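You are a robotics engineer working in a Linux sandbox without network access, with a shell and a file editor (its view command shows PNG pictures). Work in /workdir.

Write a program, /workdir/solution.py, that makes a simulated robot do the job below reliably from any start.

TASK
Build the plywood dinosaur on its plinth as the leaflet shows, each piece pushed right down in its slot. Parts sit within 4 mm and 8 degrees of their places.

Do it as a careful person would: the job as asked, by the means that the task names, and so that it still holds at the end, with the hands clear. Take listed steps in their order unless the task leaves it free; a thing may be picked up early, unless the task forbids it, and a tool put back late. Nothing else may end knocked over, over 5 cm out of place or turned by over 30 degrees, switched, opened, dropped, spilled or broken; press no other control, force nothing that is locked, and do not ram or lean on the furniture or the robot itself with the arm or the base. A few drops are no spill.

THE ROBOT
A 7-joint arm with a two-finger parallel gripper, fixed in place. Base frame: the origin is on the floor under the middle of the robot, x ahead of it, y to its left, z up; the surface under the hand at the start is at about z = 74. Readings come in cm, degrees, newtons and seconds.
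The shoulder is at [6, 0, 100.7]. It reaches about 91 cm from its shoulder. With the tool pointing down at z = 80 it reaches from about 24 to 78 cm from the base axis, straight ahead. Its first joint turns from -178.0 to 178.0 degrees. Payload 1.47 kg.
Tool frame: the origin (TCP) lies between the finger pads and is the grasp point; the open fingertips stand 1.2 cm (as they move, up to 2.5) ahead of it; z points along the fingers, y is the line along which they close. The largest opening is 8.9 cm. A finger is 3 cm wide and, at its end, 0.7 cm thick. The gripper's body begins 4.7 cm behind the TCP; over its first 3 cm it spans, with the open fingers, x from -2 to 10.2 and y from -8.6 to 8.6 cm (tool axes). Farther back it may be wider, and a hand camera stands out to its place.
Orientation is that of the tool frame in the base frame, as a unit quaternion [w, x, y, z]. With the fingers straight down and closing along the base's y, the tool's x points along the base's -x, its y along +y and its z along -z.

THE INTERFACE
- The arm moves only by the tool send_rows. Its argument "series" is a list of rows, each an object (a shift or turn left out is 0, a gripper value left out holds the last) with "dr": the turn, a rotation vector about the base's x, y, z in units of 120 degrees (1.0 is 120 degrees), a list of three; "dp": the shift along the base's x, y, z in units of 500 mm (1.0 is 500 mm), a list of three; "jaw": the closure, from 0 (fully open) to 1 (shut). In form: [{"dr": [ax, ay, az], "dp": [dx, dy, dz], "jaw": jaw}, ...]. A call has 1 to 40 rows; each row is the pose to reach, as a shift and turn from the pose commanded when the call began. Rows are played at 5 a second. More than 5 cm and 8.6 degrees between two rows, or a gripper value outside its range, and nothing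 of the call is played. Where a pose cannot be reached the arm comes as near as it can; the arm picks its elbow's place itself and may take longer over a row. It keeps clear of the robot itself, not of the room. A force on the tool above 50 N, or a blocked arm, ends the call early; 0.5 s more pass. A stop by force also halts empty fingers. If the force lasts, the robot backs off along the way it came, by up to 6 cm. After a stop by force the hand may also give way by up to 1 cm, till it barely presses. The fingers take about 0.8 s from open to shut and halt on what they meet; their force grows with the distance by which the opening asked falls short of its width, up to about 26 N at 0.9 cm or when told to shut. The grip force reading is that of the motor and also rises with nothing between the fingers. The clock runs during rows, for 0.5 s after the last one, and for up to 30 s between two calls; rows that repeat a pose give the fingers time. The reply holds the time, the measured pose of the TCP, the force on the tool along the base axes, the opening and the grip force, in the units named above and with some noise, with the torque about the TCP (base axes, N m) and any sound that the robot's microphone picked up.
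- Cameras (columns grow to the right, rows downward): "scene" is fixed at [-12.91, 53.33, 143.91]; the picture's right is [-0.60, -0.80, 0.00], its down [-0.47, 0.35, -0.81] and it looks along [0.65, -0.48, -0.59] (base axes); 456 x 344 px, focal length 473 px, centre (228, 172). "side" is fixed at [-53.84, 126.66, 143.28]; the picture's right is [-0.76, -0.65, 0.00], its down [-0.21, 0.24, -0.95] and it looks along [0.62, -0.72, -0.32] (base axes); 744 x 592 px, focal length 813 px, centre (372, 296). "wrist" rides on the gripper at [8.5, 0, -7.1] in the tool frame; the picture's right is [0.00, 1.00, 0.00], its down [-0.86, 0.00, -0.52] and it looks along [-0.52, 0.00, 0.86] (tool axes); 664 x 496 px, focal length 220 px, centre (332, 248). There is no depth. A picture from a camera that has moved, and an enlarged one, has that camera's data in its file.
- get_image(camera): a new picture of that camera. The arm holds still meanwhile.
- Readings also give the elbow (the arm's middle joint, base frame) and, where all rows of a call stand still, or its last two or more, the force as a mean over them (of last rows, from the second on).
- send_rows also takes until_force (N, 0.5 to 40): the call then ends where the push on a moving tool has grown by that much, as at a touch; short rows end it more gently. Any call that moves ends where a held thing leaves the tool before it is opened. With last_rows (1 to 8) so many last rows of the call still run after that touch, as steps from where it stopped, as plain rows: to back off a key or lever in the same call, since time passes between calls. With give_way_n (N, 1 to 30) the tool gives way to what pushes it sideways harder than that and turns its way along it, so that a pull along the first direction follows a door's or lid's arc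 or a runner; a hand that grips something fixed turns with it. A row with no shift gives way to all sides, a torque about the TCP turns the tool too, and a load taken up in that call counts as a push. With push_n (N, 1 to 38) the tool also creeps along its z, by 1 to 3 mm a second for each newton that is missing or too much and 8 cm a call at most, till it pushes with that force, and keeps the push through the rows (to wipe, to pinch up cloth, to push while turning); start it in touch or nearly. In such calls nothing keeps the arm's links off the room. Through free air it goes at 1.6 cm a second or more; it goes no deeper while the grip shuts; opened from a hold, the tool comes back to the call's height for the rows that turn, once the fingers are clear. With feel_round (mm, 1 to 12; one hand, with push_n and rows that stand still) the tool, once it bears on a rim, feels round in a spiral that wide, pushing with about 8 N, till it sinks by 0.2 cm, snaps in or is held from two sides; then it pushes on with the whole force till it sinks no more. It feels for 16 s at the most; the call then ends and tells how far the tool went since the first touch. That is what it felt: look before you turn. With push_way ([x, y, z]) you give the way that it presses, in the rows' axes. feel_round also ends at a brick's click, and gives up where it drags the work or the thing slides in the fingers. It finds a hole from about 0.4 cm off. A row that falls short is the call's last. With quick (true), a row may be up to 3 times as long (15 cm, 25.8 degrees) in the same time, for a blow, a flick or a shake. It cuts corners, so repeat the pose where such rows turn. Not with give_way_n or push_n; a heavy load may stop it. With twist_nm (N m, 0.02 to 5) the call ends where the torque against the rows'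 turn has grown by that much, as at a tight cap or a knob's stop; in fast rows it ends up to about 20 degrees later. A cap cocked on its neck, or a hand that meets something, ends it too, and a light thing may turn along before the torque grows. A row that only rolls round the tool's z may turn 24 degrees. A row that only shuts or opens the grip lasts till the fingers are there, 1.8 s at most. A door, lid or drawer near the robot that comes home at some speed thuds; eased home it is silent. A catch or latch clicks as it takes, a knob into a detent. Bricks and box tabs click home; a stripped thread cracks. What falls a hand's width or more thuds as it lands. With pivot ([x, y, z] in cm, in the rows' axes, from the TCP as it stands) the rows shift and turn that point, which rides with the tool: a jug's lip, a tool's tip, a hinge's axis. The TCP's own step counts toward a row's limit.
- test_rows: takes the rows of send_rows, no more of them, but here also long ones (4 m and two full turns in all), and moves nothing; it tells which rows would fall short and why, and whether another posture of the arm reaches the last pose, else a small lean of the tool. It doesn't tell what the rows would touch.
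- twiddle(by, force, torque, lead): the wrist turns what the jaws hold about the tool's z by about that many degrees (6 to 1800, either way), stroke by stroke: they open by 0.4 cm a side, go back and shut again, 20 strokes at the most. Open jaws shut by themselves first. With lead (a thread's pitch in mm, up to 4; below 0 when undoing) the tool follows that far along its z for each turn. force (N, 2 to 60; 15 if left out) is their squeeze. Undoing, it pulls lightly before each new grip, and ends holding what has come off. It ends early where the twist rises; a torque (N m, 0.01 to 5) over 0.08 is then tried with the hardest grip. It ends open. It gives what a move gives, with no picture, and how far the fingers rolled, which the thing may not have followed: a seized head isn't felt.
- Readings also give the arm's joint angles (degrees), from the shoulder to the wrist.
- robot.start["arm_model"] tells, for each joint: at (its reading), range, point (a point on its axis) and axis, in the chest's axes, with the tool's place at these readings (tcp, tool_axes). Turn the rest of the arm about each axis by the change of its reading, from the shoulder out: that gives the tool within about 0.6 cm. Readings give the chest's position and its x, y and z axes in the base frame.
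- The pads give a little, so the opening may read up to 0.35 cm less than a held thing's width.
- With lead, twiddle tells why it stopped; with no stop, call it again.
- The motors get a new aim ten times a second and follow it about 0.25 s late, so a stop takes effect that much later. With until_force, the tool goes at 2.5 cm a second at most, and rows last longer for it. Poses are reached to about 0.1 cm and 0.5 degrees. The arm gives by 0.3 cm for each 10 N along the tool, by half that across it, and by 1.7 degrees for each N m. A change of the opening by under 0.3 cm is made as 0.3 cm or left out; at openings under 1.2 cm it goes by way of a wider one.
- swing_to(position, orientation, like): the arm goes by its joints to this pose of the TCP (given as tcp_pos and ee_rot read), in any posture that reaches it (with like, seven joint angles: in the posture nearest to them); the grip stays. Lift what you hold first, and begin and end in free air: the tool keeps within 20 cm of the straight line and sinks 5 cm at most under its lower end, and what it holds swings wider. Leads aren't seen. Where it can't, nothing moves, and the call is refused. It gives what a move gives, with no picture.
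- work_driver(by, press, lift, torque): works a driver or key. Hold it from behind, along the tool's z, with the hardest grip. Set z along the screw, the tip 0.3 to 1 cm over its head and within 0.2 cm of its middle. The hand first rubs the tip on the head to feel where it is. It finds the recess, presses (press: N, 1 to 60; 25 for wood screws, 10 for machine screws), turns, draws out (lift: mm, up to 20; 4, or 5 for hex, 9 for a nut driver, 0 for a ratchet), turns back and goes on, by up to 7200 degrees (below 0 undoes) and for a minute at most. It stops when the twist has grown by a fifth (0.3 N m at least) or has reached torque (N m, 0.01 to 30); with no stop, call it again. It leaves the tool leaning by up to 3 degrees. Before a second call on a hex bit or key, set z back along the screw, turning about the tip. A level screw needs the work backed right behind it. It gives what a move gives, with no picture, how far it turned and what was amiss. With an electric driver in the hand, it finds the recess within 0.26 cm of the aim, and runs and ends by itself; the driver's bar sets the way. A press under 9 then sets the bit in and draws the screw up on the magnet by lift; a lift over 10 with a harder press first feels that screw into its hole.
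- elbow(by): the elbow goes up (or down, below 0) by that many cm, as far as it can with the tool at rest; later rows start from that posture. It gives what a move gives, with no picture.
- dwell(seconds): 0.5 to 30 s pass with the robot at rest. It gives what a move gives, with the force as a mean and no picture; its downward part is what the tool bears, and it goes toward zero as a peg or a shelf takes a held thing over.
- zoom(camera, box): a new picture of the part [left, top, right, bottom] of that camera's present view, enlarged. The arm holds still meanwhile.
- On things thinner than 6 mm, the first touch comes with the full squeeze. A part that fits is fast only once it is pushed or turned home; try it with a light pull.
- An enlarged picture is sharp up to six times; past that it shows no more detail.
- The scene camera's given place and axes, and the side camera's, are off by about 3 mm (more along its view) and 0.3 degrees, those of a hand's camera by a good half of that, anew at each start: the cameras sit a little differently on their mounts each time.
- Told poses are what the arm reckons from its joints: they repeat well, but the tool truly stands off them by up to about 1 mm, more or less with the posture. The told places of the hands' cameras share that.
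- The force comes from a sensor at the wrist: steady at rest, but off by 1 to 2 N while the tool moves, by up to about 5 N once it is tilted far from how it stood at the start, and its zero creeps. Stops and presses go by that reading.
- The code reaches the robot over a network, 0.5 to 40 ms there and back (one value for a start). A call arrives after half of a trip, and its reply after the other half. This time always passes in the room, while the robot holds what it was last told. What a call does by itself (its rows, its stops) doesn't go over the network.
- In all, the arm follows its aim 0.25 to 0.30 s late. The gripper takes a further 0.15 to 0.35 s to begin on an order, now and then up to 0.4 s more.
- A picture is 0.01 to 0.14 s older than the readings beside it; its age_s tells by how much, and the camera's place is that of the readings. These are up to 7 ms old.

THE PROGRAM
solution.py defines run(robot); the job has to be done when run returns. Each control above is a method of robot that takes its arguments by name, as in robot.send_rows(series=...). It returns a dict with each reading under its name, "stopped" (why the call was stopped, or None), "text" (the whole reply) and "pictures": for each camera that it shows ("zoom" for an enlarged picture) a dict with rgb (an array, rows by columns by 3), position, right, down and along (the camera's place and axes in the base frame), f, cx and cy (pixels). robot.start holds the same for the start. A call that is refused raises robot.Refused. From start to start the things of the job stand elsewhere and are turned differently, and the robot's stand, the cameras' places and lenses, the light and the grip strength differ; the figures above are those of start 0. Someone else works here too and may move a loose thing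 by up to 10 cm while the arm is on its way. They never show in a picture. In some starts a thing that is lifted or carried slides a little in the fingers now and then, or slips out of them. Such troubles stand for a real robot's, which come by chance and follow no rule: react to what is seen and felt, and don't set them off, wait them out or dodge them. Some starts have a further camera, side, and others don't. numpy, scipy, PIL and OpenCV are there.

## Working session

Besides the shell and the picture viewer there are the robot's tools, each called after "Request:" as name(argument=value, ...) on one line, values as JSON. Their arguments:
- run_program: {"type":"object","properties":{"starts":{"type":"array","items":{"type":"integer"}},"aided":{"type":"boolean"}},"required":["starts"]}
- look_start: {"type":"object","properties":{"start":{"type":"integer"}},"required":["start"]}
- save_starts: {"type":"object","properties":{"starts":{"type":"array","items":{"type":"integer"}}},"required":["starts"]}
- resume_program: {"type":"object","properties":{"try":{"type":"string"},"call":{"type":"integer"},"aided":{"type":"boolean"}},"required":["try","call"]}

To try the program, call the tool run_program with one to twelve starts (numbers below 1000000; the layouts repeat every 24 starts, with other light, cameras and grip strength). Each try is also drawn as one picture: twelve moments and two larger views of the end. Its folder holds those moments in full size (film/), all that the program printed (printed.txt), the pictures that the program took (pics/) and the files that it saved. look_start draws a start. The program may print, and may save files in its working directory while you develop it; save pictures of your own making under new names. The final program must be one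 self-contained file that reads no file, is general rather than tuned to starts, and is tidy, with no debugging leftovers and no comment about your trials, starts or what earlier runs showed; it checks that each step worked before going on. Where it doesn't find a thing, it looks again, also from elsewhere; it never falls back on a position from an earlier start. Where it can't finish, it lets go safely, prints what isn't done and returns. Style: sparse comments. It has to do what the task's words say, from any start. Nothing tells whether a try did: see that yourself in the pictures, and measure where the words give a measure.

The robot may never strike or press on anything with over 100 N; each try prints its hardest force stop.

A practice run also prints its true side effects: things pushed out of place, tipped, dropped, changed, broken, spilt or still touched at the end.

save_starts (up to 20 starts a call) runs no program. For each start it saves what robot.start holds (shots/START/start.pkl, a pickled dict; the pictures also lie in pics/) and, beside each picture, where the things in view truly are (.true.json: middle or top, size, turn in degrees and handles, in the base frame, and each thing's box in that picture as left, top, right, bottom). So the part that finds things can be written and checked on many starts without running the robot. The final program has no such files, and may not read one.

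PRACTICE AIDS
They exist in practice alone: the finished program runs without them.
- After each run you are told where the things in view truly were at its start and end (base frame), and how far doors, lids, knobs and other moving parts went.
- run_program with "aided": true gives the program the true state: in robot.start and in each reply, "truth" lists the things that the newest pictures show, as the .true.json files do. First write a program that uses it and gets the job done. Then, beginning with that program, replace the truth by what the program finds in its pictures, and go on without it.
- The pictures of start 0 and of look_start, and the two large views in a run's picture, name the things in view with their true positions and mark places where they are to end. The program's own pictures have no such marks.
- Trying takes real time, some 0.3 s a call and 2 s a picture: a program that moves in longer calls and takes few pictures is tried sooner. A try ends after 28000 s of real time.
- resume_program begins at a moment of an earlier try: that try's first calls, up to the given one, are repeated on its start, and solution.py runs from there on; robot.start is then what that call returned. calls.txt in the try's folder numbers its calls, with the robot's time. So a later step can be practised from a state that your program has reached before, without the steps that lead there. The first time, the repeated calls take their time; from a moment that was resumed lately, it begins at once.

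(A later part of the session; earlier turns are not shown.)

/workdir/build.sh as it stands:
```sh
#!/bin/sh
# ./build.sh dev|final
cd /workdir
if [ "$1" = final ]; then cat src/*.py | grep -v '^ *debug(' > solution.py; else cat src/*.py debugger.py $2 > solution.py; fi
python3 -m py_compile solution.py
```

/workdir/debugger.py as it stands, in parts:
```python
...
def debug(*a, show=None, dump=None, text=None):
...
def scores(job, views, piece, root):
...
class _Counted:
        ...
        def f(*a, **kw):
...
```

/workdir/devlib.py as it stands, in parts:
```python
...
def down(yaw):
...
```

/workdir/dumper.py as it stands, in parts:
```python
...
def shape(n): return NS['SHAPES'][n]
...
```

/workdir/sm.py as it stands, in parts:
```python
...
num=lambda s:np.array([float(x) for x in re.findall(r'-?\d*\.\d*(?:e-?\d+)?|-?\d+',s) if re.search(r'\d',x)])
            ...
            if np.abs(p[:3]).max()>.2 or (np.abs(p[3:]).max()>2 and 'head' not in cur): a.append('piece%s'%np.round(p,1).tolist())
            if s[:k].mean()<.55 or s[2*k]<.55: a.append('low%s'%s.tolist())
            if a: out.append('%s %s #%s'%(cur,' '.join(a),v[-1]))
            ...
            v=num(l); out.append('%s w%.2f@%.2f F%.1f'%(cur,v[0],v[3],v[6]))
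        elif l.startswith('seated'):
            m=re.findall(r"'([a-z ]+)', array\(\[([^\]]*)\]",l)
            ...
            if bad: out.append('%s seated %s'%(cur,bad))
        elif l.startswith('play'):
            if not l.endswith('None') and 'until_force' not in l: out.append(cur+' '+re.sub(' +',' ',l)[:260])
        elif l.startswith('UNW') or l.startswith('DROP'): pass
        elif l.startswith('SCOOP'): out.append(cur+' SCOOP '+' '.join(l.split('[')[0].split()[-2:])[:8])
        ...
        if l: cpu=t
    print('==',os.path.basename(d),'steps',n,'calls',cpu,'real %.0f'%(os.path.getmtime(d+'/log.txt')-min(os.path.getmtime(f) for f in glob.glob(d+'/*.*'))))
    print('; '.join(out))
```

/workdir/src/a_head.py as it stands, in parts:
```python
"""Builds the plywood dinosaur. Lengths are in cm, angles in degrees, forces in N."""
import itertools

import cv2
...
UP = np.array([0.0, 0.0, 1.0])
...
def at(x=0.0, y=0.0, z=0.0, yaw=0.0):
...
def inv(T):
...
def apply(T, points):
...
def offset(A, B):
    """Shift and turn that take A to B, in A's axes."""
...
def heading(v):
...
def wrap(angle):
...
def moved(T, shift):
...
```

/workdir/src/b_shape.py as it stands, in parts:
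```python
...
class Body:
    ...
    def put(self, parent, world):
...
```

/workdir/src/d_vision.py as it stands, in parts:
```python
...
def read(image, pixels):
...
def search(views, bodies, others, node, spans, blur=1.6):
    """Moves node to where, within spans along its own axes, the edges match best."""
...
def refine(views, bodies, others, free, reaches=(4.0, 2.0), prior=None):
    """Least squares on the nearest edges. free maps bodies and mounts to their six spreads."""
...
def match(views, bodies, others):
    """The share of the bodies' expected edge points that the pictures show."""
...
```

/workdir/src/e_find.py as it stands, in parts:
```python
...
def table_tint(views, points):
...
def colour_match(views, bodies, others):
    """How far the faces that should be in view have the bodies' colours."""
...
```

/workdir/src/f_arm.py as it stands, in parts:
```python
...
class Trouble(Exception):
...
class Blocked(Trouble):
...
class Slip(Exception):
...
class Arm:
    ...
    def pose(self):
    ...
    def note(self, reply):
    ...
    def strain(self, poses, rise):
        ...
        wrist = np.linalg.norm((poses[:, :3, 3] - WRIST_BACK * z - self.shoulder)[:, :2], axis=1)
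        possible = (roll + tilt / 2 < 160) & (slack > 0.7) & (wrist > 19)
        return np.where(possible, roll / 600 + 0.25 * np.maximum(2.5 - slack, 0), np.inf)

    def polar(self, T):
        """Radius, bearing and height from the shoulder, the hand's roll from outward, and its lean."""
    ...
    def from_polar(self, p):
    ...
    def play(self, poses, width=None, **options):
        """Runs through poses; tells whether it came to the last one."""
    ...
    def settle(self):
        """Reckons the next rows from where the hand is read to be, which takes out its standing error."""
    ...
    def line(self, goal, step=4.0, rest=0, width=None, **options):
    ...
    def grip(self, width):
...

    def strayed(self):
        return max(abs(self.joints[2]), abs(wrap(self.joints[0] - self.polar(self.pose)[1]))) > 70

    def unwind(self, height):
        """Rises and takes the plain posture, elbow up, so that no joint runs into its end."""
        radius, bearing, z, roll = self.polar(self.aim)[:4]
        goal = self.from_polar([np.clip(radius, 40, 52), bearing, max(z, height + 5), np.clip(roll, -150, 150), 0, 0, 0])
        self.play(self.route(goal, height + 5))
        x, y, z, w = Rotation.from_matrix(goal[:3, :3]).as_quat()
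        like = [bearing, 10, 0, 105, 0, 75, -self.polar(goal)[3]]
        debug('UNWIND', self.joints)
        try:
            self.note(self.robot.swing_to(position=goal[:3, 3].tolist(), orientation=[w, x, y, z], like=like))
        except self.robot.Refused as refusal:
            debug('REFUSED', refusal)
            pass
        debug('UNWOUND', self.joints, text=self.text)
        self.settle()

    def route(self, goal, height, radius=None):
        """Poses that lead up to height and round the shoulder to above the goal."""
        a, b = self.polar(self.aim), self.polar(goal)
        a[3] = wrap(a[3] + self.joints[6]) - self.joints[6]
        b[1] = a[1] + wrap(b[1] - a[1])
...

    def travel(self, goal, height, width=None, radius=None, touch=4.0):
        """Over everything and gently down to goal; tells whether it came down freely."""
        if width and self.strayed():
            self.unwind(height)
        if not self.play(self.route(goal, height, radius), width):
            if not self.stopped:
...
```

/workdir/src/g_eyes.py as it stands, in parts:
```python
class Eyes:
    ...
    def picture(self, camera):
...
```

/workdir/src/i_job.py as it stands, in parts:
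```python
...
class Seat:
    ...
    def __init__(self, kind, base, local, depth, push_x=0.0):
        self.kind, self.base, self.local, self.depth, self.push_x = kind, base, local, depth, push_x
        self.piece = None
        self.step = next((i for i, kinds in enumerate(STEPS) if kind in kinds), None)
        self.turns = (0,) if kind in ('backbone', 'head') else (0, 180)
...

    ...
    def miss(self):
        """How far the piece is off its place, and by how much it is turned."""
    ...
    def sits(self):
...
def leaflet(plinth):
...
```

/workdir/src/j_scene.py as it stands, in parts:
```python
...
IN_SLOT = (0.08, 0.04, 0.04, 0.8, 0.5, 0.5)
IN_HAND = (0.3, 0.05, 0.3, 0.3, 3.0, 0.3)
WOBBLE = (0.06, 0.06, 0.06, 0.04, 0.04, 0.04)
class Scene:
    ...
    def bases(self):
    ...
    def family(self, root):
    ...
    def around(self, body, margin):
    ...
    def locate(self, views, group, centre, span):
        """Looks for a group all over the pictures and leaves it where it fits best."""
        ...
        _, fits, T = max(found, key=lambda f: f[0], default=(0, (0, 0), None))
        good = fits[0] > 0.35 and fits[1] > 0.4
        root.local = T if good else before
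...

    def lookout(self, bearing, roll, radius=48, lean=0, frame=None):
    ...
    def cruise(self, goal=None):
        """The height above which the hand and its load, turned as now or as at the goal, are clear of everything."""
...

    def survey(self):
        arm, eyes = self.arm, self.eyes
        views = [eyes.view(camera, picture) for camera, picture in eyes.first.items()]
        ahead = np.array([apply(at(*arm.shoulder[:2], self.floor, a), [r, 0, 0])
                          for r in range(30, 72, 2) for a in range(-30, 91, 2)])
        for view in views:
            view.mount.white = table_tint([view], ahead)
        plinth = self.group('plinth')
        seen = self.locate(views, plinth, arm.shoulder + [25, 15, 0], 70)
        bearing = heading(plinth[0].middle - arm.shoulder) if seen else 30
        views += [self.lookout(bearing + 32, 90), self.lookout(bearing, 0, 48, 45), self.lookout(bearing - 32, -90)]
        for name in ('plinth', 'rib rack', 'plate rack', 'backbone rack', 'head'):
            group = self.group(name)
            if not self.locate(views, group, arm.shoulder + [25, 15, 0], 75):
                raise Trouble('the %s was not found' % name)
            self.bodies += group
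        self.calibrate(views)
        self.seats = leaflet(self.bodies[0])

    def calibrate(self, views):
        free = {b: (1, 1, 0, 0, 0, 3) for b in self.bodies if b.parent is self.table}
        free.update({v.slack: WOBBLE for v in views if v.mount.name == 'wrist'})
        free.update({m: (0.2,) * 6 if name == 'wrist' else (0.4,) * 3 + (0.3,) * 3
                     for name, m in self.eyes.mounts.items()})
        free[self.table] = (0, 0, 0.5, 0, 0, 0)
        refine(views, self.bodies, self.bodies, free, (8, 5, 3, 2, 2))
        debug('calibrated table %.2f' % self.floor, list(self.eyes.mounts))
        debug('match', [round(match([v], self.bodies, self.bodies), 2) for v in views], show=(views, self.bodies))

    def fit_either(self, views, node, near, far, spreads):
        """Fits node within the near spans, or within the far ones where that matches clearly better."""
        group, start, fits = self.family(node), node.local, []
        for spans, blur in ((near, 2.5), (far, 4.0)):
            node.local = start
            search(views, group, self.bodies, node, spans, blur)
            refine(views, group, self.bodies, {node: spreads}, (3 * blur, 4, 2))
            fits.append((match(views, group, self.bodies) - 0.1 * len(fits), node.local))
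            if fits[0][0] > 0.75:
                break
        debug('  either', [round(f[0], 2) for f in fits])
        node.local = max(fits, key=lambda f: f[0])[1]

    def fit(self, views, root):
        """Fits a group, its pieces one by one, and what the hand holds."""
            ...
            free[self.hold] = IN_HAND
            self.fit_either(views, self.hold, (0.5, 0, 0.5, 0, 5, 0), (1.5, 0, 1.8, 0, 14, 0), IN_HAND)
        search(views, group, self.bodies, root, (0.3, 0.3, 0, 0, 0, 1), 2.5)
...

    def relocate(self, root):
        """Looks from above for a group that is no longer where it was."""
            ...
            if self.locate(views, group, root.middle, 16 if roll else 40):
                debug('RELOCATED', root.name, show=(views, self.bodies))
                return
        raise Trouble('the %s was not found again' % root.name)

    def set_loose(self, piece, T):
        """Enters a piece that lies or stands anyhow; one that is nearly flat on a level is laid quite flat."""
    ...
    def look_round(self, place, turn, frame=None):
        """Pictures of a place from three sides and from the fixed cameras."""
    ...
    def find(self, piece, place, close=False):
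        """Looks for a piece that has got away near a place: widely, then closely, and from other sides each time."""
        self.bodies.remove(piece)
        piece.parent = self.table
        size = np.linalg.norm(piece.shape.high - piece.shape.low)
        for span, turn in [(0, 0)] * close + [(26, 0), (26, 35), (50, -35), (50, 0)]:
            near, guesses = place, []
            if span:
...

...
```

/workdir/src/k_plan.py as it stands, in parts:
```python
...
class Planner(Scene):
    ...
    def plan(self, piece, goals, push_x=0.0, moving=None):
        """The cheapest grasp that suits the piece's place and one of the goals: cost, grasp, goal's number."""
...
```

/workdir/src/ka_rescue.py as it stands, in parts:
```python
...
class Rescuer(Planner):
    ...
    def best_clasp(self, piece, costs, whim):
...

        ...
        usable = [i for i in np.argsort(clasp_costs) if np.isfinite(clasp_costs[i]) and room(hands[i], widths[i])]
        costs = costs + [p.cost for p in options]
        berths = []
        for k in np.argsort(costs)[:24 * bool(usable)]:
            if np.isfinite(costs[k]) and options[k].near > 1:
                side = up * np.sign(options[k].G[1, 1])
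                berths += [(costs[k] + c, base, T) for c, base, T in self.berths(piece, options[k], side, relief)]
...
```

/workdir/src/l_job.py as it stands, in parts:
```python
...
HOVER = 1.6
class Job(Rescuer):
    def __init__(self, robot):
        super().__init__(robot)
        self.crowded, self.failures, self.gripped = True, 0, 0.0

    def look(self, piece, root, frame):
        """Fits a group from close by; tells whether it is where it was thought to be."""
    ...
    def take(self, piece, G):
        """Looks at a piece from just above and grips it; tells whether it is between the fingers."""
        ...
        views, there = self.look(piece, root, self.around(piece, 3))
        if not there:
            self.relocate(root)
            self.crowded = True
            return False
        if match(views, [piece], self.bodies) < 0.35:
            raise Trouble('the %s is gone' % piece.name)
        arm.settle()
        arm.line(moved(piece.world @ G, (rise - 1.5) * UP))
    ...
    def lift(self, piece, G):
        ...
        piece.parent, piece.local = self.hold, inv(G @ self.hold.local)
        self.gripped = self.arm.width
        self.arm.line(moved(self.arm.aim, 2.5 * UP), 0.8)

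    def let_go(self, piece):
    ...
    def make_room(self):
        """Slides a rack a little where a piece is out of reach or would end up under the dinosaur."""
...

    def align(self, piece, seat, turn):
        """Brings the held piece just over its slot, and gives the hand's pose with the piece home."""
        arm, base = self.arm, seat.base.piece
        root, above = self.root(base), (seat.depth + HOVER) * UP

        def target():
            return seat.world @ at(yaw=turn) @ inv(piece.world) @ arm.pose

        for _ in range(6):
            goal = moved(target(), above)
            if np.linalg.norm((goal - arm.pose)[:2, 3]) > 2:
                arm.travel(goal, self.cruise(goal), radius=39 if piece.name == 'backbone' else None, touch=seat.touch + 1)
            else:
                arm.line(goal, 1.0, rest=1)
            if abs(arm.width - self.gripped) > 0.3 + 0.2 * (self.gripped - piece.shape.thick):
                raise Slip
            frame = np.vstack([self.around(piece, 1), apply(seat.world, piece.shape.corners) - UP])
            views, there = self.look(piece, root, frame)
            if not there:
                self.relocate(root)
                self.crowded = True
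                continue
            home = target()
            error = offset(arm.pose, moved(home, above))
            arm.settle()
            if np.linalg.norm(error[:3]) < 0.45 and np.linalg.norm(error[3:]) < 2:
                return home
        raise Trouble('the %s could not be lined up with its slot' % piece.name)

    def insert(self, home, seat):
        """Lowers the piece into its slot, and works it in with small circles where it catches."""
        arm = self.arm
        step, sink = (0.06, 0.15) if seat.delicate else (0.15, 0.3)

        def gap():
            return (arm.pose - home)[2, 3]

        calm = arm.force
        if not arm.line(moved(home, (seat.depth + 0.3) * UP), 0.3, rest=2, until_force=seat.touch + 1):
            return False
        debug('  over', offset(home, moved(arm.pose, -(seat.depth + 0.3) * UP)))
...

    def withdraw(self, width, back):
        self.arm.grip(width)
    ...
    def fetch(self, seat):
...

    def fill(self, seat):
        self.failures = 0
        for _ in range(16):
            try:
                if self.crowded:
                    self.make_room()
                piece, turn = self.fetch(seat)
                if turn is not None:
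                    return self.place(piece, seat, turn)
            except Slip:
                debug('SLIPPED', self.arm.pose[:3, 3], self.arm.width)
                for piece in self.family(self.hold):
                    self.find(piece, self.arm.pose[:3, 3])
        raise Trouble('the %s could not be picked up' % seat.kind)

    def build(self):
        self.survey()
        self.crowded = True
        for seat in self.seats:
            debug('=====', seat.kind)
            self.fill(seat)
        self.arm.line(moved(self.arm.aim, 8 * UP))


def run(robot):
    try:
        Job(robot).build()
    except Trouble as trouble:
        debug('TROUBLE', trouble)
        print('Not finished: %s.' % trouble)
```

View /workdir/v/a.png

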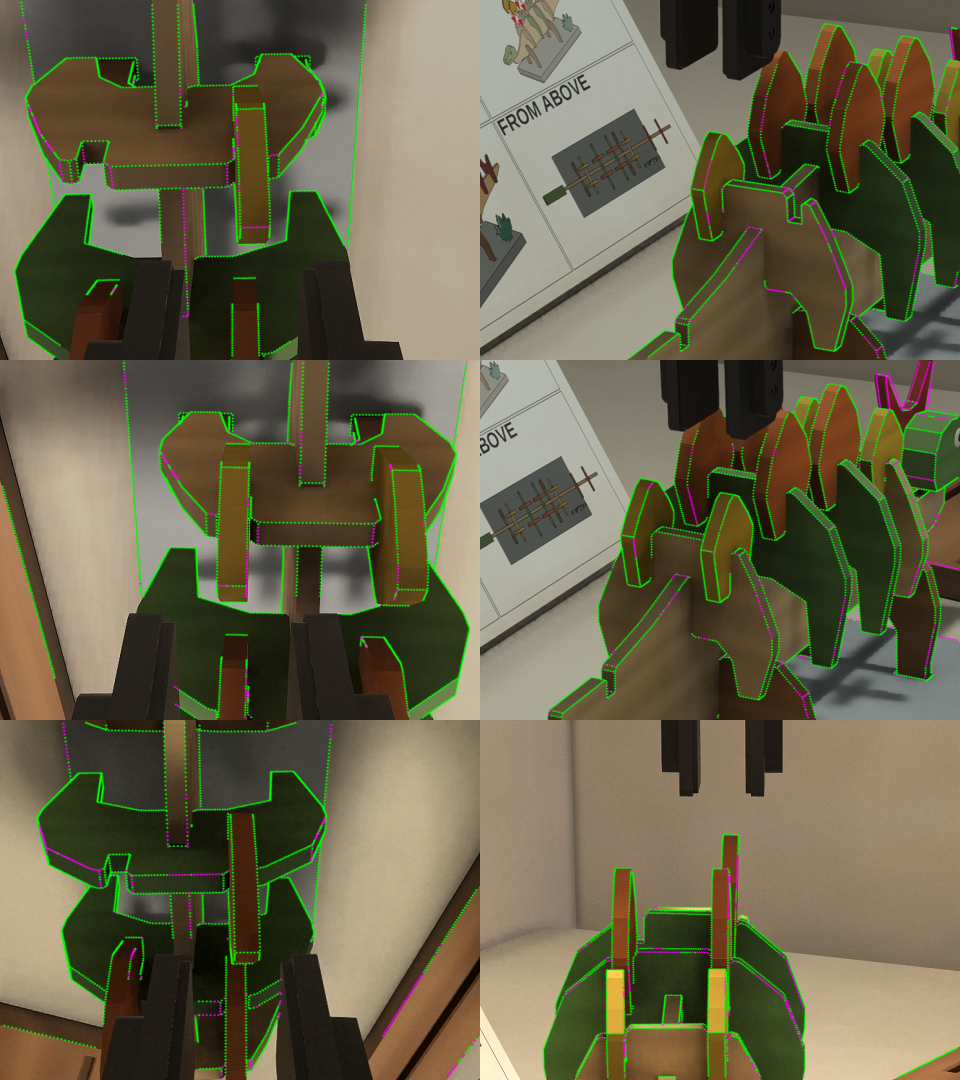

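```bash
cd /workdir && cat > ed.py <<'E'
def sub(path, a, b, n=1):
    p='/workdir/src/'+path; s=open(p).read()
    assert s.count(a)>=1, (path, a[:60])
    assert n==0 or s.count(a)==n, (path, s.count(a), a[:60])
    open(p,'w').write(s.replace(a,b))
def span(path, a, b, new):
    """replace from a up to (not including) b; b None = to the end"""
    p='/workdir/src/'+path; s=open(p).read()
    i=s.index(a); j=len(s) if b is None else s.index(b,i+1)
    open(p,'w').write(s[:i]+new+s[j:])
E
python3 - <<'E'
from ed import *
# ---- arm
span('f_arm.py','    def strayed(self):','    def route(self',
'''    def strayed(self):
        return max(abs(self.joints[2]), abs(wrap(self.joints[0] - self.polar(self.pose)[1]))) > 70

    def raise_elbow(self):
        self.note(self.robot.elbow(by=40))
        debug('ELBOW', self.joints)
        self.settle()

    def unwind(self, height):
        """Rises and takes the plain posture, elbow up, so that no joint runs into its end."""
        _, bearing, z, roll = self.polar(self.aim)[:4]
        for radius in (44, 34):
            goal = self.from_polar([radius, bearing, max(z, height + 5), np.clip(roll, -150, 150), 0, 0, 0])
            self.play(self.route(goal, height + 5))
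            self.raise_elbow()
            x, y, z, w = Rotation.from_matrix(goal[:3, :3]).as_quat()
            like = [bearing, 0, 0, 105, 0, 75, -self.polar(goal)[3]]
            with contextlib.suppress(self.robot.Refused):
                self.note(self.robot.swing_to(position=goal[:3, 3].tolist(), orientation=[w, x, y, z], like=like))
                debug('UNWOUND', self.joints, text=self.text)
                return self.settle()

''')
sub('f_arm.py','''        _, bearing, z, roll = self.polar(self.aim)[:4]
        for radius in (44, 34):
            goal = self.from_polar([radius, bearing, max(z, height + 5), np''','''        _, bearing, level, roll = self.polar(self.aim)[:4]
        for radius in (44, 34):
            goal = self.from_polar([radius, bearing, max(level, height + 5), np''')
sub('f_arm.py','''        if width and self.strayed():
            self.unwind(height)
''','''        if self.strayed():
            self.raise_elbow()
        if width and self.strayed():
            self.unwind(height)
''')
sub('f_arm.py','''(wrist > 19)
        return np.where(possible, roll / 600 + 0.25 * np.maximum(2.5 - slack, 0), np.inf)''','''(wrist > 19)
        cost = roll / 600 + 0.25 * np.maximum(2.5 - slack, 0) + 0.15 * np.maximum(28 - wrist, 0)
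        return np.where(possible, cost, np.inf)''')
sub('a_head.py','import itertools\n','import contextlib\nimport itertools\n')
# ---- scene
span('j_scene.py','    def survey(self):','    def fit(self, views, root)','''    def survey(self):
        """Finds the kit; if a part of it isn't seen, all is looked at again from other sides."""
        arm, eyes = self.arm, self.eyes
        views = [eyes.view(camera, picture) for camera, picture in eyes.first.items()]
        ahead = np.array([apply(at(*arm.shoulder[:2], self.floor, a), [r, 0, 0])
                          for r in range(30, 72, 2) for a in range(-30, 91, 2)])
        for view in views:
            view.mount.white = table_tint([view], ahead)
        centre = arm.shoulder + [25, 15, 0]
        plinth = self.group('plinth')
        bearing = heading(plinth[0].middle - arm.shoulder) if self.locate(views, plinth, centre, 70) else 30
        for roll, radius in ((90, 48), (45, 54), (130, 42)):
            views += [self.lookout(bearing + 32, roll, radius), self.lookout(bearing, 0, radius, 2700 / roll + 15),
                      self.lookout(bearing - 32, -roll, radius)]
            self.bodies, missing = [], []
            for name in ('plinth', 'rib rack', 'plate rack', 'backbone rack', 'head'):
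                group = self.group(name)
                if self.locate(views, group, centre, 75):
                    self.bodies += group
                    self.calibrate(views)
                else:
                    missing.append(name)
            debug('match', missing, [round(match([v], self.bodies, self.bodies), 2) for v in views], show=(views, self.bodies))
            if not missing:
                self.seats = leaflet(self.bodies[0])
                return
            if 'plinth' not in missing:
                bearing = heading(self.bodies[0].middle - arm.shoulder)
            views = [eyes.picture(camera) for camera in eyes.fixed]
        raise Trouble('the %s was not found' % missing[0])

    def calibrate(self, views):
        """Fits the cameras' mounts and the table's height to the things found so far."""
        free = {v.slack: WOBBLE for v in views if v.mount.name == 'wrist'}
        free.update({m: (0.2,) * 6 if name == 'wrist' else (0.4,) * 3 + (0.3,) * 3
                     for name, m in self.eyes.mounts.items()})
        free[self.table] = (0, 0, 0.5, 0, 0, 0)
        prior = {node: node.rest for node in free}
        free.update({b: (1, 1, 0, 0, 0, 3) for b in self.bodies if b.parent is self.table})
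        refine(views, self.bodies, self.bodies, free, (8, 5, 3, 2, 2), prior)
        debug('calibrated table %.2f' % self.floor, list(self.eyes.mounts))

    def shows(self, views, piece):
        return match(views, [piece], self.bodies) + colour_match(views, [piece], self.bodies) > 0.9

    def fit_either(self, views, node, near, far, spreads, turns=(0,)):
        """Fits node within the near spans, or within the far ones where that matches clearly better."""
        group, start, fits = self.family(node), node.local, []
        for spans, blur, turn in [(near, 2.5, 0)] + [(far, 4.0, turn) for turn in turns]:
            node.local = start @ pose(turn=(0, turn, 0))
            search(views, group, self.bodies, node, spans, blur)
            refine(views, group, self.bodies, {node: spreads}, (3 * blur, 4, 2))
            fits.append((match(views, group, self.bodies) - 0.1 * bool(fits), node.local))
            if max(f[0] for f in fits) > (0.75 if len(fits) == 1 else 0.5):
                break
        debug('  either', [round(f[0], 2) for f in fits])
        node.local = max(fits, key=lambda f: f[0])[1]

''')
sub('j_scene.py','''(0.5, 0, 0.5, 0, 5, 0), (1.5, 0, 1.8, 0, 14, 0), IN_HAND)''','''(0.5, 0, 0.5, 0, 5, 0), (1.5, 0, 3.2, 0, 14, 0), IN_HAND,
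                            (0, 25, -25))''')
sub('j_scene.py','good = fits[0] > 0.35 and fits[1] > 0.4','good = min(fits) > 0.3 and sum(fits) > 0.85')
sub('j_scene.py','''                debug('RELOCATED', root.name, show=(views, self.bodies))
                return
        raise Trouble('the %s was not found again' % root.name)''','''                debug('RELOCATED', root.name, show=(views, self.bodies))
                return
        if root in self.bases():
            raise Trouble('the %s was not found again' % root.name)
        self.find(root, root.middle)''')
sub('j_scene.py','''        self.bodies.remove(piece)
        piece.parent = self.table
''','''        self.bodies.remove(piece)
        piece.parent = self.table
        for seat in self.seats:
            seat.piece = None if seat.piece is piece else seat.piece
''')
# ---- rescue plan
sub('ka_rescue.py','''        costs = costs + [p.cost for p in options]
        berths = []
        for k in np.argsort(costs)[:24 * bool(usable)]:
            if np.isfinite(costs[k]) and options[k].near > 1:
''','''        costs = costs + [p.cost if p.near > 1 else np.inf for p in options]
        berths = []
        for k in np.argsort(costs)[:16 * bool(usable)]:
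            if np.isfinite(costs[k]):
''')
# ---- job
sub('l_job.py','self.crowded, self.failures, self.gripped = True, 0, 0.0','self.crowded, self.failures, self.gripped, self.source = True, 0, 0.0, None')
sub('l_job.py','''        if not there:
            self.relocate(root)
            self.crowded = True
            return False
        if match(views, [piece], self.bodies) < 0.35:
            raise Trouble('the %s is gone' % piece.name)
''','''        if not (there and self.shows(views, piece)):
            place = piece.middle
            self.relocate(root)
            self.crowded = True
            if there and not piece.loose and np.linalg.norm(piece.middle - place) < 0.5:
                self.recover(piece, place, True)
            return False
''')
sub('l_job.py','''        self.gripped = self.arm.width
''','''        self.gripped, self.source = self.arm.width, self.arm.pose
''')
span('l_job.py','    def align(self','    def withdraw(self','''    def align(self, piece, seat, turn):
        """Brings the held piece just over its slot, and gives the hand's pose with the piece home."""
        arm, root = self.arm, self.root(seat.base.piece)
        hover, unseen = seat.depth + HOVER, 0

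        def target():
            return seat.world @ at(yaw=turn) @ inv(piece.world) @ arm.pose

        for _ in range(8):
            goal = moved(target(), hover * UP)
            if np.linalg.norm((goal - arm.pose)[:2, 3]) > 2:
                arm.travel(goal, self.cruise(goal), radius=39 if piece.name == 'backbone' else None,
                           touch=seat.touch + 1)
            else:
                arm.line(goal, 1.0, rest=1, until_force=seat.touch + 1)
            if abs(arm.width - self.gripped) > 0.3 + 0.2 * (self.gripped - piece.shape.thick):
                raise Slip
            frame = np.vstack([self.around(piece, 1), apply(seat.world, piece.shape.corners) - UP])
            views, there = self.look(piece, root, frame)
            arm.settle()
            if not there:
                self.relocate(root)
                self.crowded = True
            elif not self.shows(views, piece) and unseen < 2:
                debug('UNSEEN')
                hover, unseen = hover + 1.5, unseen + 1
            else:
                error = offset(arm.pose, moved(target(), hover * UP))
                if np.linalg.norm(error[:3]) < 0.45 and np.linalg.norm(error[3:]) < 2:
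                    return target()
        raise Trouble('the %s could not be lined up with its slot' % piece.name)

    def insert(self, home, seat, height):
        """Lowers the piece into its slot from a height, and works it in with small circles where it catches."""
        arm = self.arm
        step, sink = (0.06, 0.15) if seat.delicate else (0.15, 0.3)

        def gap():
            return (arm.pose - home)[2, 3]

        calm = arm.force
        if not arm.line(moved(home, height * UP), 0.3, rest=2, until_force=seat.touch + 1) and gap() > seat.depth:
            return False
        radii, last = [0.14, 0.2, 0.28], np.inf
        for _ in range(7):
            arm.line(moved(arm.aim, -(gap() + (0 if seat.delicate else 0.2)) * UP), step, rest=1,
                     until_force=seat.touch)
            debug('  gap', (arm.pose - home)[:3, 3], arm.force - calm)
            stalled = last - gap() < 0.25
            radii = radii[1:] if stalled else radii
            if gap() < (0.55 if stalled else 0.22) or not radii:
                break
            last, centre = gap(), arm.aim
            turns = np.linspace(0, 1, 25)[1:]
            end = moved(centre, -sink * UP)
            arm.play([moved(centre, apply(at(yaw=1080 * k), [radii[0], 0, -sink * k])) for k in turns] + [end] * 2)
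            debug('  wiggled %.2f' % radii[0], (arm.pose - home)[:3, 3], arm.force - calm)
            arm.line(moved(end, 0.015 * (arm.force - calm)))
        return gap() < 0.55

    def place(self, piece, seat, turn):
        arm = self.arm
        for _ in range(4):
            home = self.align(piece, seat, turn)
            if self.insert(home, seat, seat.depth + 0.3):
                piece.put(seat.base.piece, seat.world)
                seat.piece = piece
                return self.let_go(piece)
            debug('NOT IN')
            arm.line(moved(arm.aim, (seat.depth + HOVER - (arm.pose - home)[2, 3]) * UP), 0.5)
        raise Trouble('the %s does not go into its slot' % piece.name)

    def amiss(self, views, seats):
        """Fits the pieces of these seats one by one, and gives the seats where they don't sit or aren't seen."""
        found = []
        for seat in seats:
            seat.piece.local = seat.local
            self.fit_either(views, seat.piece, seat.play, (0.2, 0, 1.3, 0, 5, 0), IN_SLOT)
            seat.seen = self.shows(views, seat.piece)
            debug('  check', seat.kind, np.array(seat.miss()), scores(self, views, seat.piece, seat.piece)[:2 * len(views)])
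            if not (seat.seen and seat.sits()):
                found.append(seat)
        debug('AMISS' if found else 'seated', [s.kind for s in found], show=(views, self.bodies))
        return found

    def inspect(self, seats):
        """Like amiss, from all round."""
        plinth = self.bodies[0]
        frame = np.vstack([self.around(seat.piece, 2) for seat in seats])
        views = self.look_round(frame.mean(0), 0, frame)
        if match(views, self.family(plinth), self.bodies) < 0.4:
            self.relocate(plinth)
            return self.inspect(seats) if self.patience() else seats
        self.fit(views, plinth)
        return self.amiss(views, seats)

    def press(self, seat):
        """Grips a piece that stands proud or askew, or one that sits on it, and works it down."""
        for piece in self.family(seat.piece):
            G = self.plan(piece, [piece.world], seat.push_x * (piece is seat.piece))[1]
            rise, fitted = (seat.piece.world - seat.world)[2, 3], inv(seat.world) @ seat.piece.world
            if G is not None and self.take(piece, G):
                home = seat.world @ inv(seat.world @ fitted) @ self.arm.pose
                self.insert(home, seat, max(rise, 0) + 0.3)
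                seat.piece.local = seat.local
                return self.let_go(piece)

    def mend(self, seats):
        """Looks these seats over and presses down what doesn't sit; a piece that has left its seat is found."""
        for attempt in range(3):
            seats = self.inspect(seats)
            if not seats:
                return
            seat = seats[0]
            debug('MEND', seat.kind, seat.seen, seat.miss())
            if seat.seen and attempt < 2:
                self.press(seat)
            elif self.family(seat.piece)[1:]:
                break
            else:
                return self.recover(seat.piece, seat.piece.middle, True)
        raise Trouble('the %s does not sit right' % seat.kind)

''')
span('l_job.py','    def fill(self, seat)',None,'''    def fill(self, seat):
        """Brings a piece to a seat, whatever happens to it on the way, and sees that it sits."""
        self.failures = 0
        for _ in range(16):
            try:
                if self.crowded:
                    self.make_room()
                piece, turn = self.fetch(seat)
                if turn is None:
                    continue
                self.place(piece, seat, turn)
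                views, _ = self.look(piece, self.bodies[0], self.around(piece, 2))
                doubtful = self.amiss(views, [s for s in (seat.base, seat) if s.base])
                return self.mend(doubtful) if doubtful else None
            except Slip:
                debug('SLIPPED', self.arm.pose[:3, 3], self.arm.width)
                for piece in self.family(self.hold):
                    self.find(piece, self.arm.pose[:3, 3])
                if seat.piece:
                    return
        raise Blocked('the %s could not be picked up' % seat.kind)

    def advance(self):
        """Fills one seat of the leaflet's first unfinished step."""
        empty = [seat for seat in self.seats if seat.piece is None]
        ready = [seat for seat in empty if seat.step == empty[0].step]
        for seat in ready:
            debug('=====', seat.kind)
            with contextlib.suppress(*[Blocked] * (seat is not ready[-1])):
                return self.fill(seat)

    def build(self):
        self.survey()
        for _ in range(2 * len(self.seats)):
            if not all(seat.piece for seat in self.seats):
                self.advance()
                continue
            debug('===== final')
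            self.mend(self.seats)
            if all(seat.piece for seat in self.seats):
                return
        raise Trouble('pieces keep coming out')

    def stand_clear(self):
        """Sets down what the hand holds where it came from, and rises."""
        arm = self.arm
        with contextlib.suppress(Trouble, Slip):
            if self.family(self.hold):
                arm.travel(moved(self.source, -UP), self.cruise(self.source))
        with contextlib.suppress(Slip):
            if arm.width < 2.2:
                arm.grip(arm.width + 1.2)
            arm.line(moved(arm.aim, max(self.cruise() - arm.aim[2, 3], 0) * UP), 2.0)


def run(robot):
    job = Job(robot)
    try:
        job.build()
        print('The dinosaur is built.')
    except (Trouble, Slip, robot.Refused) as trouble:
        debug('TROUBLE', trouble)
        print('Not finished: %s.' % trouble)
        print('Still to be fitted:', ', '.join(s.kind for s in job.seats if not s.piece) if job.seats else 'all')
    job.stand_clear()
''')
E
grep -n "recover\|patience" src/*.py
```

```text
src/l_job.py:33:                self.recover(piece, place, True)
src/l_job.py:173:            return self.inspect(seats) if self.patience() else seats
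src/l_job.py:201:                return self.recover(seat.piece, seat.piece.middle, True)
```

```bash
cd /workdir && python3 - <<'E'
from ed import *
sub('l_job.py','self.recover(','self.find(',2)
span('l_job.py','    def inspect(self','    def mend(self','''    def inspect(self, seats):
        """Like amiss, from all round."""
        plinth = self.bodies[0]
        for _ in range(3):
            frame = np.vstack([self.around(seat.piece, 2) for seat in seats])
            views = self.look_round(frame.mean(0), 0, frame)
            self.fit(views, plinth)
            if match(views, self.family(plinth), self.bodies) > 0.45:
                return self.amiss(views, seats)
            self.relocate(plinth)
        raise Trouble('the dinosaur could not be checked')

    def press(self, seat):
        """Grips a piece that stands proud or askew, or one that sits on it, and works it down."""
        for piece in self.family(seat.piece):
            G = self.plan(piece, [piece.world], seat.push_x * (piece is seat.piece))[1]
            if G is not None and self.take(piece, G):
                home = seat.world @ inv(seat.piece.world) @ self.arm.pose
                self.insert(home, seat, max((self.arm.pose - home)[2, 3], 0) + 0.3)
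                seat.piece.local = seat.local
                return self.let_go(piece)

''')
span('l_job.py','    def advance(self','    def build(self','''    def advance(self):
        """Fills one seat of the leaflet's first unfinished step."""
        empty = [seat for seat in self.seats if seat.piece is None]
        ready = [seat for seat in empty if seat.step == empty[0].step]
        for seat in ready[:-1]:
            debug('=====', seat.kind)
            with contextlib.suppress(Blocked):
                return self.fill(seat)
        debug('=====', ready[-1].kind)
        self.fill(ready[-1])

''')
span('l_job.py','    def stand_clear(self','def run(robot)','''    def stand_clear(self):
        """Sets down what the hand holds where it came from, and rises."""
        arm = self.arm
        if self.family(self.hold):
            with contextlib.suppress(Trouble, Slip):
                arm.travel(moved(self.source, -UP), self.cruise(self.source))
            arm.grip(arm.width + 1.2)
        arm.line(moved(arm.aim, max(self.cruise() - arm.aim[2, 3], 0) * UP), 2.0)


''')
sub('f_arm.py','raise Slip\n',"raise Slip('a piece slipped from the fingers')\n")
sub('l_job.py','raise Slip\n',"raise Slip('the %s slipped from the fingers' % piece.name)\n")
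sub('i_job.py','        self.piece = None\n','        self.piece, self.seen = None, False\n')
E
python3 - <<'E'
import re
s=open('/workdir/sm.py').read()
i=s.index("        elif l.startswith('seated'):"); j=s.index("        elif l.startswith('play')")
s=s[:i]+'''        elif l.startswith('check'):
            v=re.findall(r'\\[([^\\]]*)\\]',l); m,sc=num(v[0]),num(v[1])
            if m[0]>.15 or m[1]>3.5 or sc.mean()<.55: out.append('%s chk %s%s%.2f'%(cur,l[6:l.index('[')],m.tolist(),sc.mean()))
'''+s[j:]
s=s.replace("l.startswith('UNW') or","l.startswith('UNW') or l.startswith('ELBOW') or")
s=s.replace("min(os.path.getmtime(f) for f in glob.glob(d+'/*.*'))","min(os.path.getmtime(f) for f in glob.glob(d+'/*.jpg')+[d+'/log.txt'])")
s=s.replace("if s[:k].mean()<.55 or s[2*k]<.55:","if s[:2*k].mean()<.52 or s[2*k:3*k].mean()<.55:")
open('/workdir/sm.py','w').write(s)
E
sh build.sh dev
```

```text
(no output)
```

Request:
run_program(starts=[7,24,34,59], aided=true)

```text
start 7: the program ran to its end; ended at 1255 s after 651 calls; force stops 0; side effects: none; picture: runs/028_start7/film.png
truly, at the start (base frame, cm): dinosaur plinth middle [42.4, 38.9, 75.0], turned -45.0 degrees; narrow leg piece middle [23.9, 72.4, 78.8], turned -55.0 degrees; wide leg piece middle [30.6, 63.0, 78.8], turned -55.0 degrees; backbone piece middle [26.8, 30.2, 79.4], turned -35.0 degrees; head piece middle [4.8, 45.5, 75.7], turned 110.0 degrees; small rib piece middle [13.6, 64.5, 78.3], turned -55.0 degrees; yellow back plate middle [53.0, 17.7, 77.1], turned -57.0 degrees; yellow back plate middle [61.7, 14.3, 77.1], turned -57.0 degrees; large rib piece middle [18.7, 68.5, 79.0], turned -55.0 degrees; orange back plate middle [57.1, 11.4, 77.7], turned -57.0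 degrees; orange back plate middle [57.6, 20.6, 77.7], turned -57.0 degrees; large rib piece middle [25.5, 59.0, 79.0], turned -55.0 degrees; orange back plate middle [65.7, 8.0, 77.7], turned -57.0 degrees; orange back plate middle [66.3, 17.3, 77.7], turned -57.0 degrees; small rib piece middle [20.0, 55.5, 78.3], turned -55.0 degrees; yellow back plate middle [61.1, 5.0, 77.1], turned -57.0 degrees
truly, at the end (base frame, cm): dinosaur plinth middle [42.4, 38.9, 75.0], turned -45.0 degrees; narrow leg piece middle [35.3, 45.9, 78.8], turned -135.0 degrees; wide leg piece middle [46.0, 35.3, 78.8], turned 45.0 degrees; backbone piece middle [43.8, 37.5, 84.3], turned -45.0 degrees; head piece middle [28.9, 52.2, 84.8], turned -45.0 degrees; small rib piece middle [37.1, 44.1, 84.8], turned -135.0 degrees; yellow back plate middle [46.5, 32.3, 89.3], turned -45.0 degrees; yellow back plate middle [38.4, 45.4, 88.2], turned 135.0 degrees; large rib piece middle [40.7, 40.6, 85.8], turned -135.0 degrees; orange back plate middle [41.9, 41.9, 90.5], turned 135.0 degrees; orange back plate middle [45.5, 38.4, 90.9], turned -44.0 degrees; large rib piece middle [44.2, 37.1, 86.2], turned -134.0 degrees; orange back plate middle [39.4, 39.3, 90.5], turned 135.0 degrees; orange back plate middle [42.9, 35.8, 90.9], turned -44.0 degrees; small rib piece middle [47.8, 33.6, 85.9], turned -135.0 degrees; yellow back plate middle [35.8, 42.9, 88.2], turned 136.0 degrees
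The dinosaur is built.

start 24: the program ran to its end; ended at 499 s after 286 calls; force stops 0; side effects: none; picture: runs/028_start24/film.png
truly, at the start (base frame, cm): dinosaur plinth middle [53.1, -3.6, 75.0], turned -111.0 degrees; narrow leg piece middle [59.4, 34.3, 78.8], turned -108.0 degrees; wide leg piece middle [55.9, 23.3, 78.8], turned -108.0 degrees; backbone piece middle [30.5, -7.4, 79.4], turned -99.0 degrees; head piece middle [34.3, 21.7, 75.7], turned -84.0 degrees; small rib piece middle [46.8, 37.7, 78.3], turned -108.0 degrees; yellow back plate middle [44.9, -28.6, 77.1], turned -86.0 degrees; yellow back plate middle [50.9, -35.7, 77.1], turned -86.0 degrees; large rib piece middle [53.1, 36.0, 79.0], turned -108.0 degrees; orange back plate middle [45.4, -36.1, 77.7], turned -86.0 degrees; orange back plate middle [50.4, -28.2, 77.7], turned -86.0 degrees; large rib piece middle [49.6, 25.0, 79.0], turned -108.0 degrees; orange back plate middle [51.4, -43.2, 77.7], turned -86.0 degrees; orange back plate middle [56.4, -35.3, 77.7], turned -86.0 degrees; small rib piece middle [43.5, 27.2, 78.3], turned -108.0 degrees; yellow back plate middle [46.0, -43.6, 77.1], turned -86.0 degrees
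truly, at the end (base frame, cm): dinosaur plinth middle [53.1, -3.6, 75.0], turned -111.0 degrees; narrow leg piece middle [56.7, 5.7, 78.8], turned 159.0 degrees; wide leg piece middle [51.2, -8.2, 78.8], turned 159.0 degrees; backbone piece middle [52.4, -5.3, 84.3], turned -111.0 degrees; head piece middle [59.9, 14.1, 84.8], turned -111.0 degrees; small rib piece middle [55.8, 3.4, 84.8], turned 159.0 degrees; yellow back plate middle [44.9, -28.6, 77.1], turned -86.0 degrees; yellow back plate middle [50.9, -35.7, 77.1], turned -86.0 degrees; large rib piece middle [54.0, -1.2, 85.8], turned 159.0 degrees; orange back plate middle [45.4, -36.1, 77.7], turned -86.0 degrees; orange back plate middle [50.4, -28.2, 77.7], turned -86.0 degrees; large rib piece middle [52.2, -5.9, 86.2], turned 158.0 degrees; orange back plate middle [51.4, -43.2, 77.7], turned -86.0 degrees; orange back plate middle [56.4, -35.3, 77.7], turned -86.0 degrees; small rib piece middle [50.3, -10.6, 85.9], turned 158.0 degrees; yellow back plate middle [46.0, -43.6, 77.1], turned -86.0 degrees
Not finished: the yellow plate has fallen and was not found.
Still to be fitted: yellow plate, yellow plate, orange plate, orange plate, orange plate, orange plate, yellow plate, yellow plate, tail spikes, tail spikes

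start 34: the program ran to its end; ended at 768 s after 392 calls; force stops 0; side effects: none; picture: runs/028_start34/film.png
truly, at the start (base frame, cm): dinosaur plinth middle [48.5, 27.2, 75.0], turned 129.0 degrees; narrow leg piece middle [30.9, 65.7, 78.8], turned -45.0 degrees; wide leg piece middle [38.9, 57.5, 78.8], turned -45.0 degrees; backbone piece middle [42.1, 12.4, 79.4], turned -46.0 degrees; head piece middle [25.1, 36.6, 75.7], turned 82.0 degrees; small rib piece middle [22.0, 56.2, 78.3], turned -45.0 degrees; yellow back plate middle [60.6, 8.0, 77.1], turned -58.0 degrees; yellow back plate middle [69.3, 4.6, 77.1], turned -58.0 degrees; large rib piece middle [26.4, 61.0, 79.0], turned -45.0 degrees; orange back plate middle [64.7, 1.7, 77.7], turned -58.0 degrees; orange back plate middle [65.3, 11.0, 77.7], turned -58.0 degrees; large rib piece middle [34.5, 52.8, 79.0], turned -45.0 degrees; orange back plate middle [73.3, -1.7, 77.7], turned -58.0 degrees; orange back plate middle [73.9, 7.6, 77.7], turned -58.0 degrees; small rib piece middle [29.7, 48.4, 78.3], turned -45.0 degrees; yellow back plate middle [68.7, -4.7, 77.1], turned -58.0 degrees
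truly, at the end (base frame, cm): dinosaur plinth middle [48.5, 27.2, 75.0], turned 129.0 degrees; narrow leg piece middle [54.8, 19.4, 78.8], turned -141.0 degrees; wide leg piece middle [45.3, 31.1, 78.8], turned -141.0 degrees; backbone piece middle [47.3, 28.7, 84.3], turned 129.0 degrees; head piece middle [60.4, 12.4, 84.8], turned 129.0 degrees; small rib piece middle [53.2, 21.4, 84.8], turned -141.0 degrees; yellow back plate middle [45.2, 34.2, 89.3], turned 129.0 degrees; yellow back plate middle [51.8, 20.3, 88.2], turned -52.0 degrees; large rib piece middle [50.1, 25.3, 85.8], turned -142.0 degrees; orange back plate middle [48.6, 24.1, 90.5], turned -51.0 degrees; orange back plate middle [45.5, 28.0, 90.9], turned -51.0 degrees; large rib piece middle [46.9, 29.1, 86.2], turned -141.0 degrees; orange back plate middle [51.5, 26.4, 90.5], turned -52.0 degrees; orange back plate middle [48.3, 30.3, 90.9], turned -51.0 degrees; small rib piece middle [43.8, 33.1, 85.9], turned -141.0 degrees; yellow back plate middle [54.6, 22.5, 88.2], turned -51.0 degrees
The dinosaur is built.

start 59: the program ran to its end; ended at 540 s after 302 calls; force stops 0; side effects: none; picture: runs/028_start59/film.png
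truly, at the start (base frame, cm): dinosaur plinth middle [46.1, 42.3, 75.0], turned -19.0 degrees; narrow leg piece middle [23.1, 74.5, 78.8], turned -37.0 degrees; wide leg piece middle [32.3, 67.6, 78.8], turned -37.0 degrees; backbone piece middle [32.3, 27.8, 79.4], turned -37.0 degrees; head piece middle [12.8, 46.5, 75.7], turned 174.0 degrees; small rib piece middle [15.7, 63.8, 78.3], turned -37.0 degrees; yellow back plate middle [54.5, 12.9, 77.1], turned -49.0 degrees; yellow back plate middle [63.6, 10.9, 77.1], turned -49.0 degrees; large rib piece middle [19.3, 69.2, 79.0], turned -37.0 degrees; orange back plate middle [59.4, 7.3, 77.7], turned -49.0 degrees; orange back plate middle [58.7, 16.5, 77.7], turned -49.0 degrees; large rib piece middle [28.6, 62.2, 79.0], turned -37.0 degrees; orange back plate middle [68.5, 5.2, 77.7], turned -49.0 degrees; orange back plate middle [67.8, 14.5, 77.7], turned -49.0 degrees; small rib piece middle [24.4, 57.2, 78.3], turned -37.0 degrees; yellow back plate middle [64.4, 1.6, 77.1], turned -49.0 degrees
truly, at the end (base frame, cm): dinosaur plinth middle [46.1, 42.3, 75.0], turned -19.0 degrees; narrow leg piece middle [36.6, 45.5, 78.8], turned -109.0 degrees; wide leg piece middle [50.8, 40.6, 78.8], turned -109.0 degrees; backbone piece middle [47.9, 41.6, 84.3], turned -19.0 degrees; head piece middle [28.1, 48.4, 84.8], turned -19.0 degrees; small rib piece middle [39.0, 44.7, 84.8], turned -109.0 degrees; yellow back plate middle [54.5, 12.9, 77.1], turned -49.0 degrees; yellow back plate middle [39.6, 46.4, 88.2], turned -18.0 degrees; large rib piece middle [43.7, 43.1, 85.8], turned -108.0 degrees; orange back plate middle [44.3, 44.8, 90.5], turned -19.0 degrees; orange back plate middle [58.7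, 16.5, 77.7], turned -49.0 degrees; large rib piece middle [48.4, 41.4, 86.2], turned -109.0 degrees; orange back plate middle [43.1, 41.4, 90.5], turned -18.0 degrees; orange back plate middle [67.7, 14.5, 77.7], turned -49.0 degrees; small rib piece middle [53.1, 39.8, 85.9], turned -109.0 degrees; yellow back plate middle [38.4, 43.0, 88.2], turned -19.0 degrees
Not finished: the orange plate could not be lined up with its slot.
Still to be fitted: orange plate, orange plate, yellow plate, yellow plate, tail spikes, tail spikes
```

```bash
cd /workdir; python3 sm.py 028 | cut -c1-3000
```

```text
== 028_start24 steps 10 calls   286 real 713
2.narrl w0.14@0.81 F0.2; 3.fernf play 25 {} None off [ 12.36 -14.42 -0. ] F [0.2 0.2 0.2] w 0.0 stopped in row 7: the held thing left the tool; the commanded pose is now the measured one; 
  3.fernf SLIP; FOUND 0.86 z4.1 slope90 #12; 3.fernf SCOOP 0 2.3; 7.largr hold[0.1, -0.0, -0.0, 3.8] #030; 10.yellp low[0.82, 0.16, 0.88, 0.09, 0.84, 0.81, 0.88, 0.78] #042; 10.yellp RELOCATED plate rack [043]; FOUND 0.19 z2.5 slope70 #44; FOUND 0.22 z3.0 slope89 #46; FOUND 0.27 z2.2 slope87 #48; FOUND 0.23 z2.8 slope72 #50; FOUND 0.23 z2.5 slope77 #52; 10.yellp TROUBLE the yellow plate has fallen and was not found
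== 028_start34 steps 20 calls   392 real 1347
1.widel best shift 6.0 ['plate rack'] [-0.37 -4.2 0. ]; 1.widel slid [-0.32 -4.06 -0.01] [0.7 3.6 1.4]; 1.widel hold[0.1, -0.1, -0.6, 0.1] #005; 3.fernf hold[0.0, 0.1, -0.4, 2.5] #014; 3.fernf w0.14@0.79 F0.1; 6.smalr hold[0.1, -0.1, 0.0, -3.5] #027; 10.yellp piece[0.3, -0.0, -0.0, -0.1, 0.4, 0.1] #043; 10.yellp hold[-0.1, -0.1, -0.6, -2.6] #044; 10.yellp hold[0.1, 0.0, -0.0, 2.8] #045; 16.yellp hold[0.1, 0.1, -0.3, 0.5] #070; 18.tails hold[0.1, -0.0, -0.5, 0.0] #078; 20.finaf chk narrow leg [0.02, 0.27]0.50; 20.finaf chk small rib [0.04, 0.11]0.53
== 028_start59 steps 14 calls   302 real 869
1.widel best shift 3.8 ['rib rack'] [-2.43 -3.46 0. ]; 1.widel slid [-2.49 -3.43 0.09] [1.9 2.4 0.2]; 1.widel hold[0.2, -0.1, -1.3, 1.3] #005; 5.headh hold[-0.3, 0.0, -0.4, -5.1] #022; 10.yellp hold[-0.1, 0.0, -0.5, 0.3] #043; 14.oranp hold[-0.0, -0.0, -0.0, -2.5] #060; 14.oranp hold[-0.0, 0.0, -0.0, 2.6] #061; 14.oranp hold[0.0, -0.0, -0.0, -2.5] #062; 14.oranp hold[-0.0, 0.1, 0.0, 2.4] #063; 14.oranp hold[0.0, -0.0, 0.0, -3.2] #064; 14.oranp hold[-0.0, -0.0, 0.0, 3.2] #065; 14.oranp hold[-0.0, -0.0, -0.1, -2.2] #066; 14.oranp hold[-0.0, 0.0, 0.0, 2.0] #067; 14.oranp TROUBLE the orange plate could not be lined up with its slot
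== 028_start7 steps 22 calls   651 real 1875
1.widel best shift 3.4 ['rib rack'] [-2.31 -3.48 0. ]; 1.widel slid [-2.24 -3.42 0.02] [1.8 2.4 0.9]; 1.widel play 17 {} None off [-0.04 0.01 0.03] F [ 0.6 -0.2 -0.2] w 0.0 stopped in row 17: the held thing left the tool; the commanded pose is now the measured one; 
  1.widel SLIP; FOUND 0.63 z2.4 slope0 #6; 2.narrl w0.14@0.68 F-0.3; 4.fernf w0.14@0.70 F-0.3; 5.widel CLASP 4.1; 5.widel SCOOP 52 1.35; FOUND 0.61 z2.1 slope0 #18; 5.widel SCOOP 52 1.35; FOUND 0.58 z2.2 slope0 #19; 5.widel SCOOP 52 1.35; FOUND 0.51 z2.2 slope0 #20; 5.widel SCOOP 52 1.35; FOUND 0.57 z2.1 slope0 #21; 5.widel SCOOP 52 1.35; FOUND 0.57 z2.3 slope0 #22; 5.widel SCOOP 52 1.35; short 0.893; FOUND 0.60 z2.2 slope0 #24; 5.widel SCOOP 52 1.35; FOUND 0.57 z2.2 slope0 #25; 5.widel SCOOP 52 1.35; short 0.940; FOUND 0.39 z2.4 slope0 #27; FOUND 0.63 z2.1 slope0 #29; 5.widel SCOOP 52 1.35; short 2.061; FOUND 0.43 z2.4 slope0 #31; FOUND 0.53 z2.2 slope0 #33; 5.widel SCOOP 52 1.35; short 0.143; 9.largr hold[0.1, -0.1, -0.0, -4.6] #051; 12.yellp play 31 {} None off [ 24.32 -32.74 0.09] F [ 0.5 -1.1 -0.4] w 0.0 stopped in row 8: the held thing left the tool; the commanded pose is now the measured one; 
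  12.yellp SLIP; FOUND 0.52 z0.3 slope0 #65; 12.yellp CLASP 4.5; 12.yellp SCOOP 52 1.35; FOUND 0.59 z2.2 slope0 #69; 12.yellp SCOOP 52 1.35; FOUND 0.63 z2.2 slope0 #70; 12.yellp SCOOP 52 1.35; spot[-0.0, -0.1, 0.0, 0.0, -0.1, 0.2, 0.8, 0.1] #71; 12.yellp hold[-0.1, 0.0, 0.4, -0.0] #072; 14.oranp hold[0.2, 0.0, -0.3, -0.1] #080; 16.oranp hold[-0.0, -0.0, -0.6, 0.9] #088; 22.finaf chk narrow leg [0.03, 0.3]0.54; 22.finaf chk small rib [0.04, 0.37]0.50; 22.finaf chk small rib [0.0, 0.4]0.53
```

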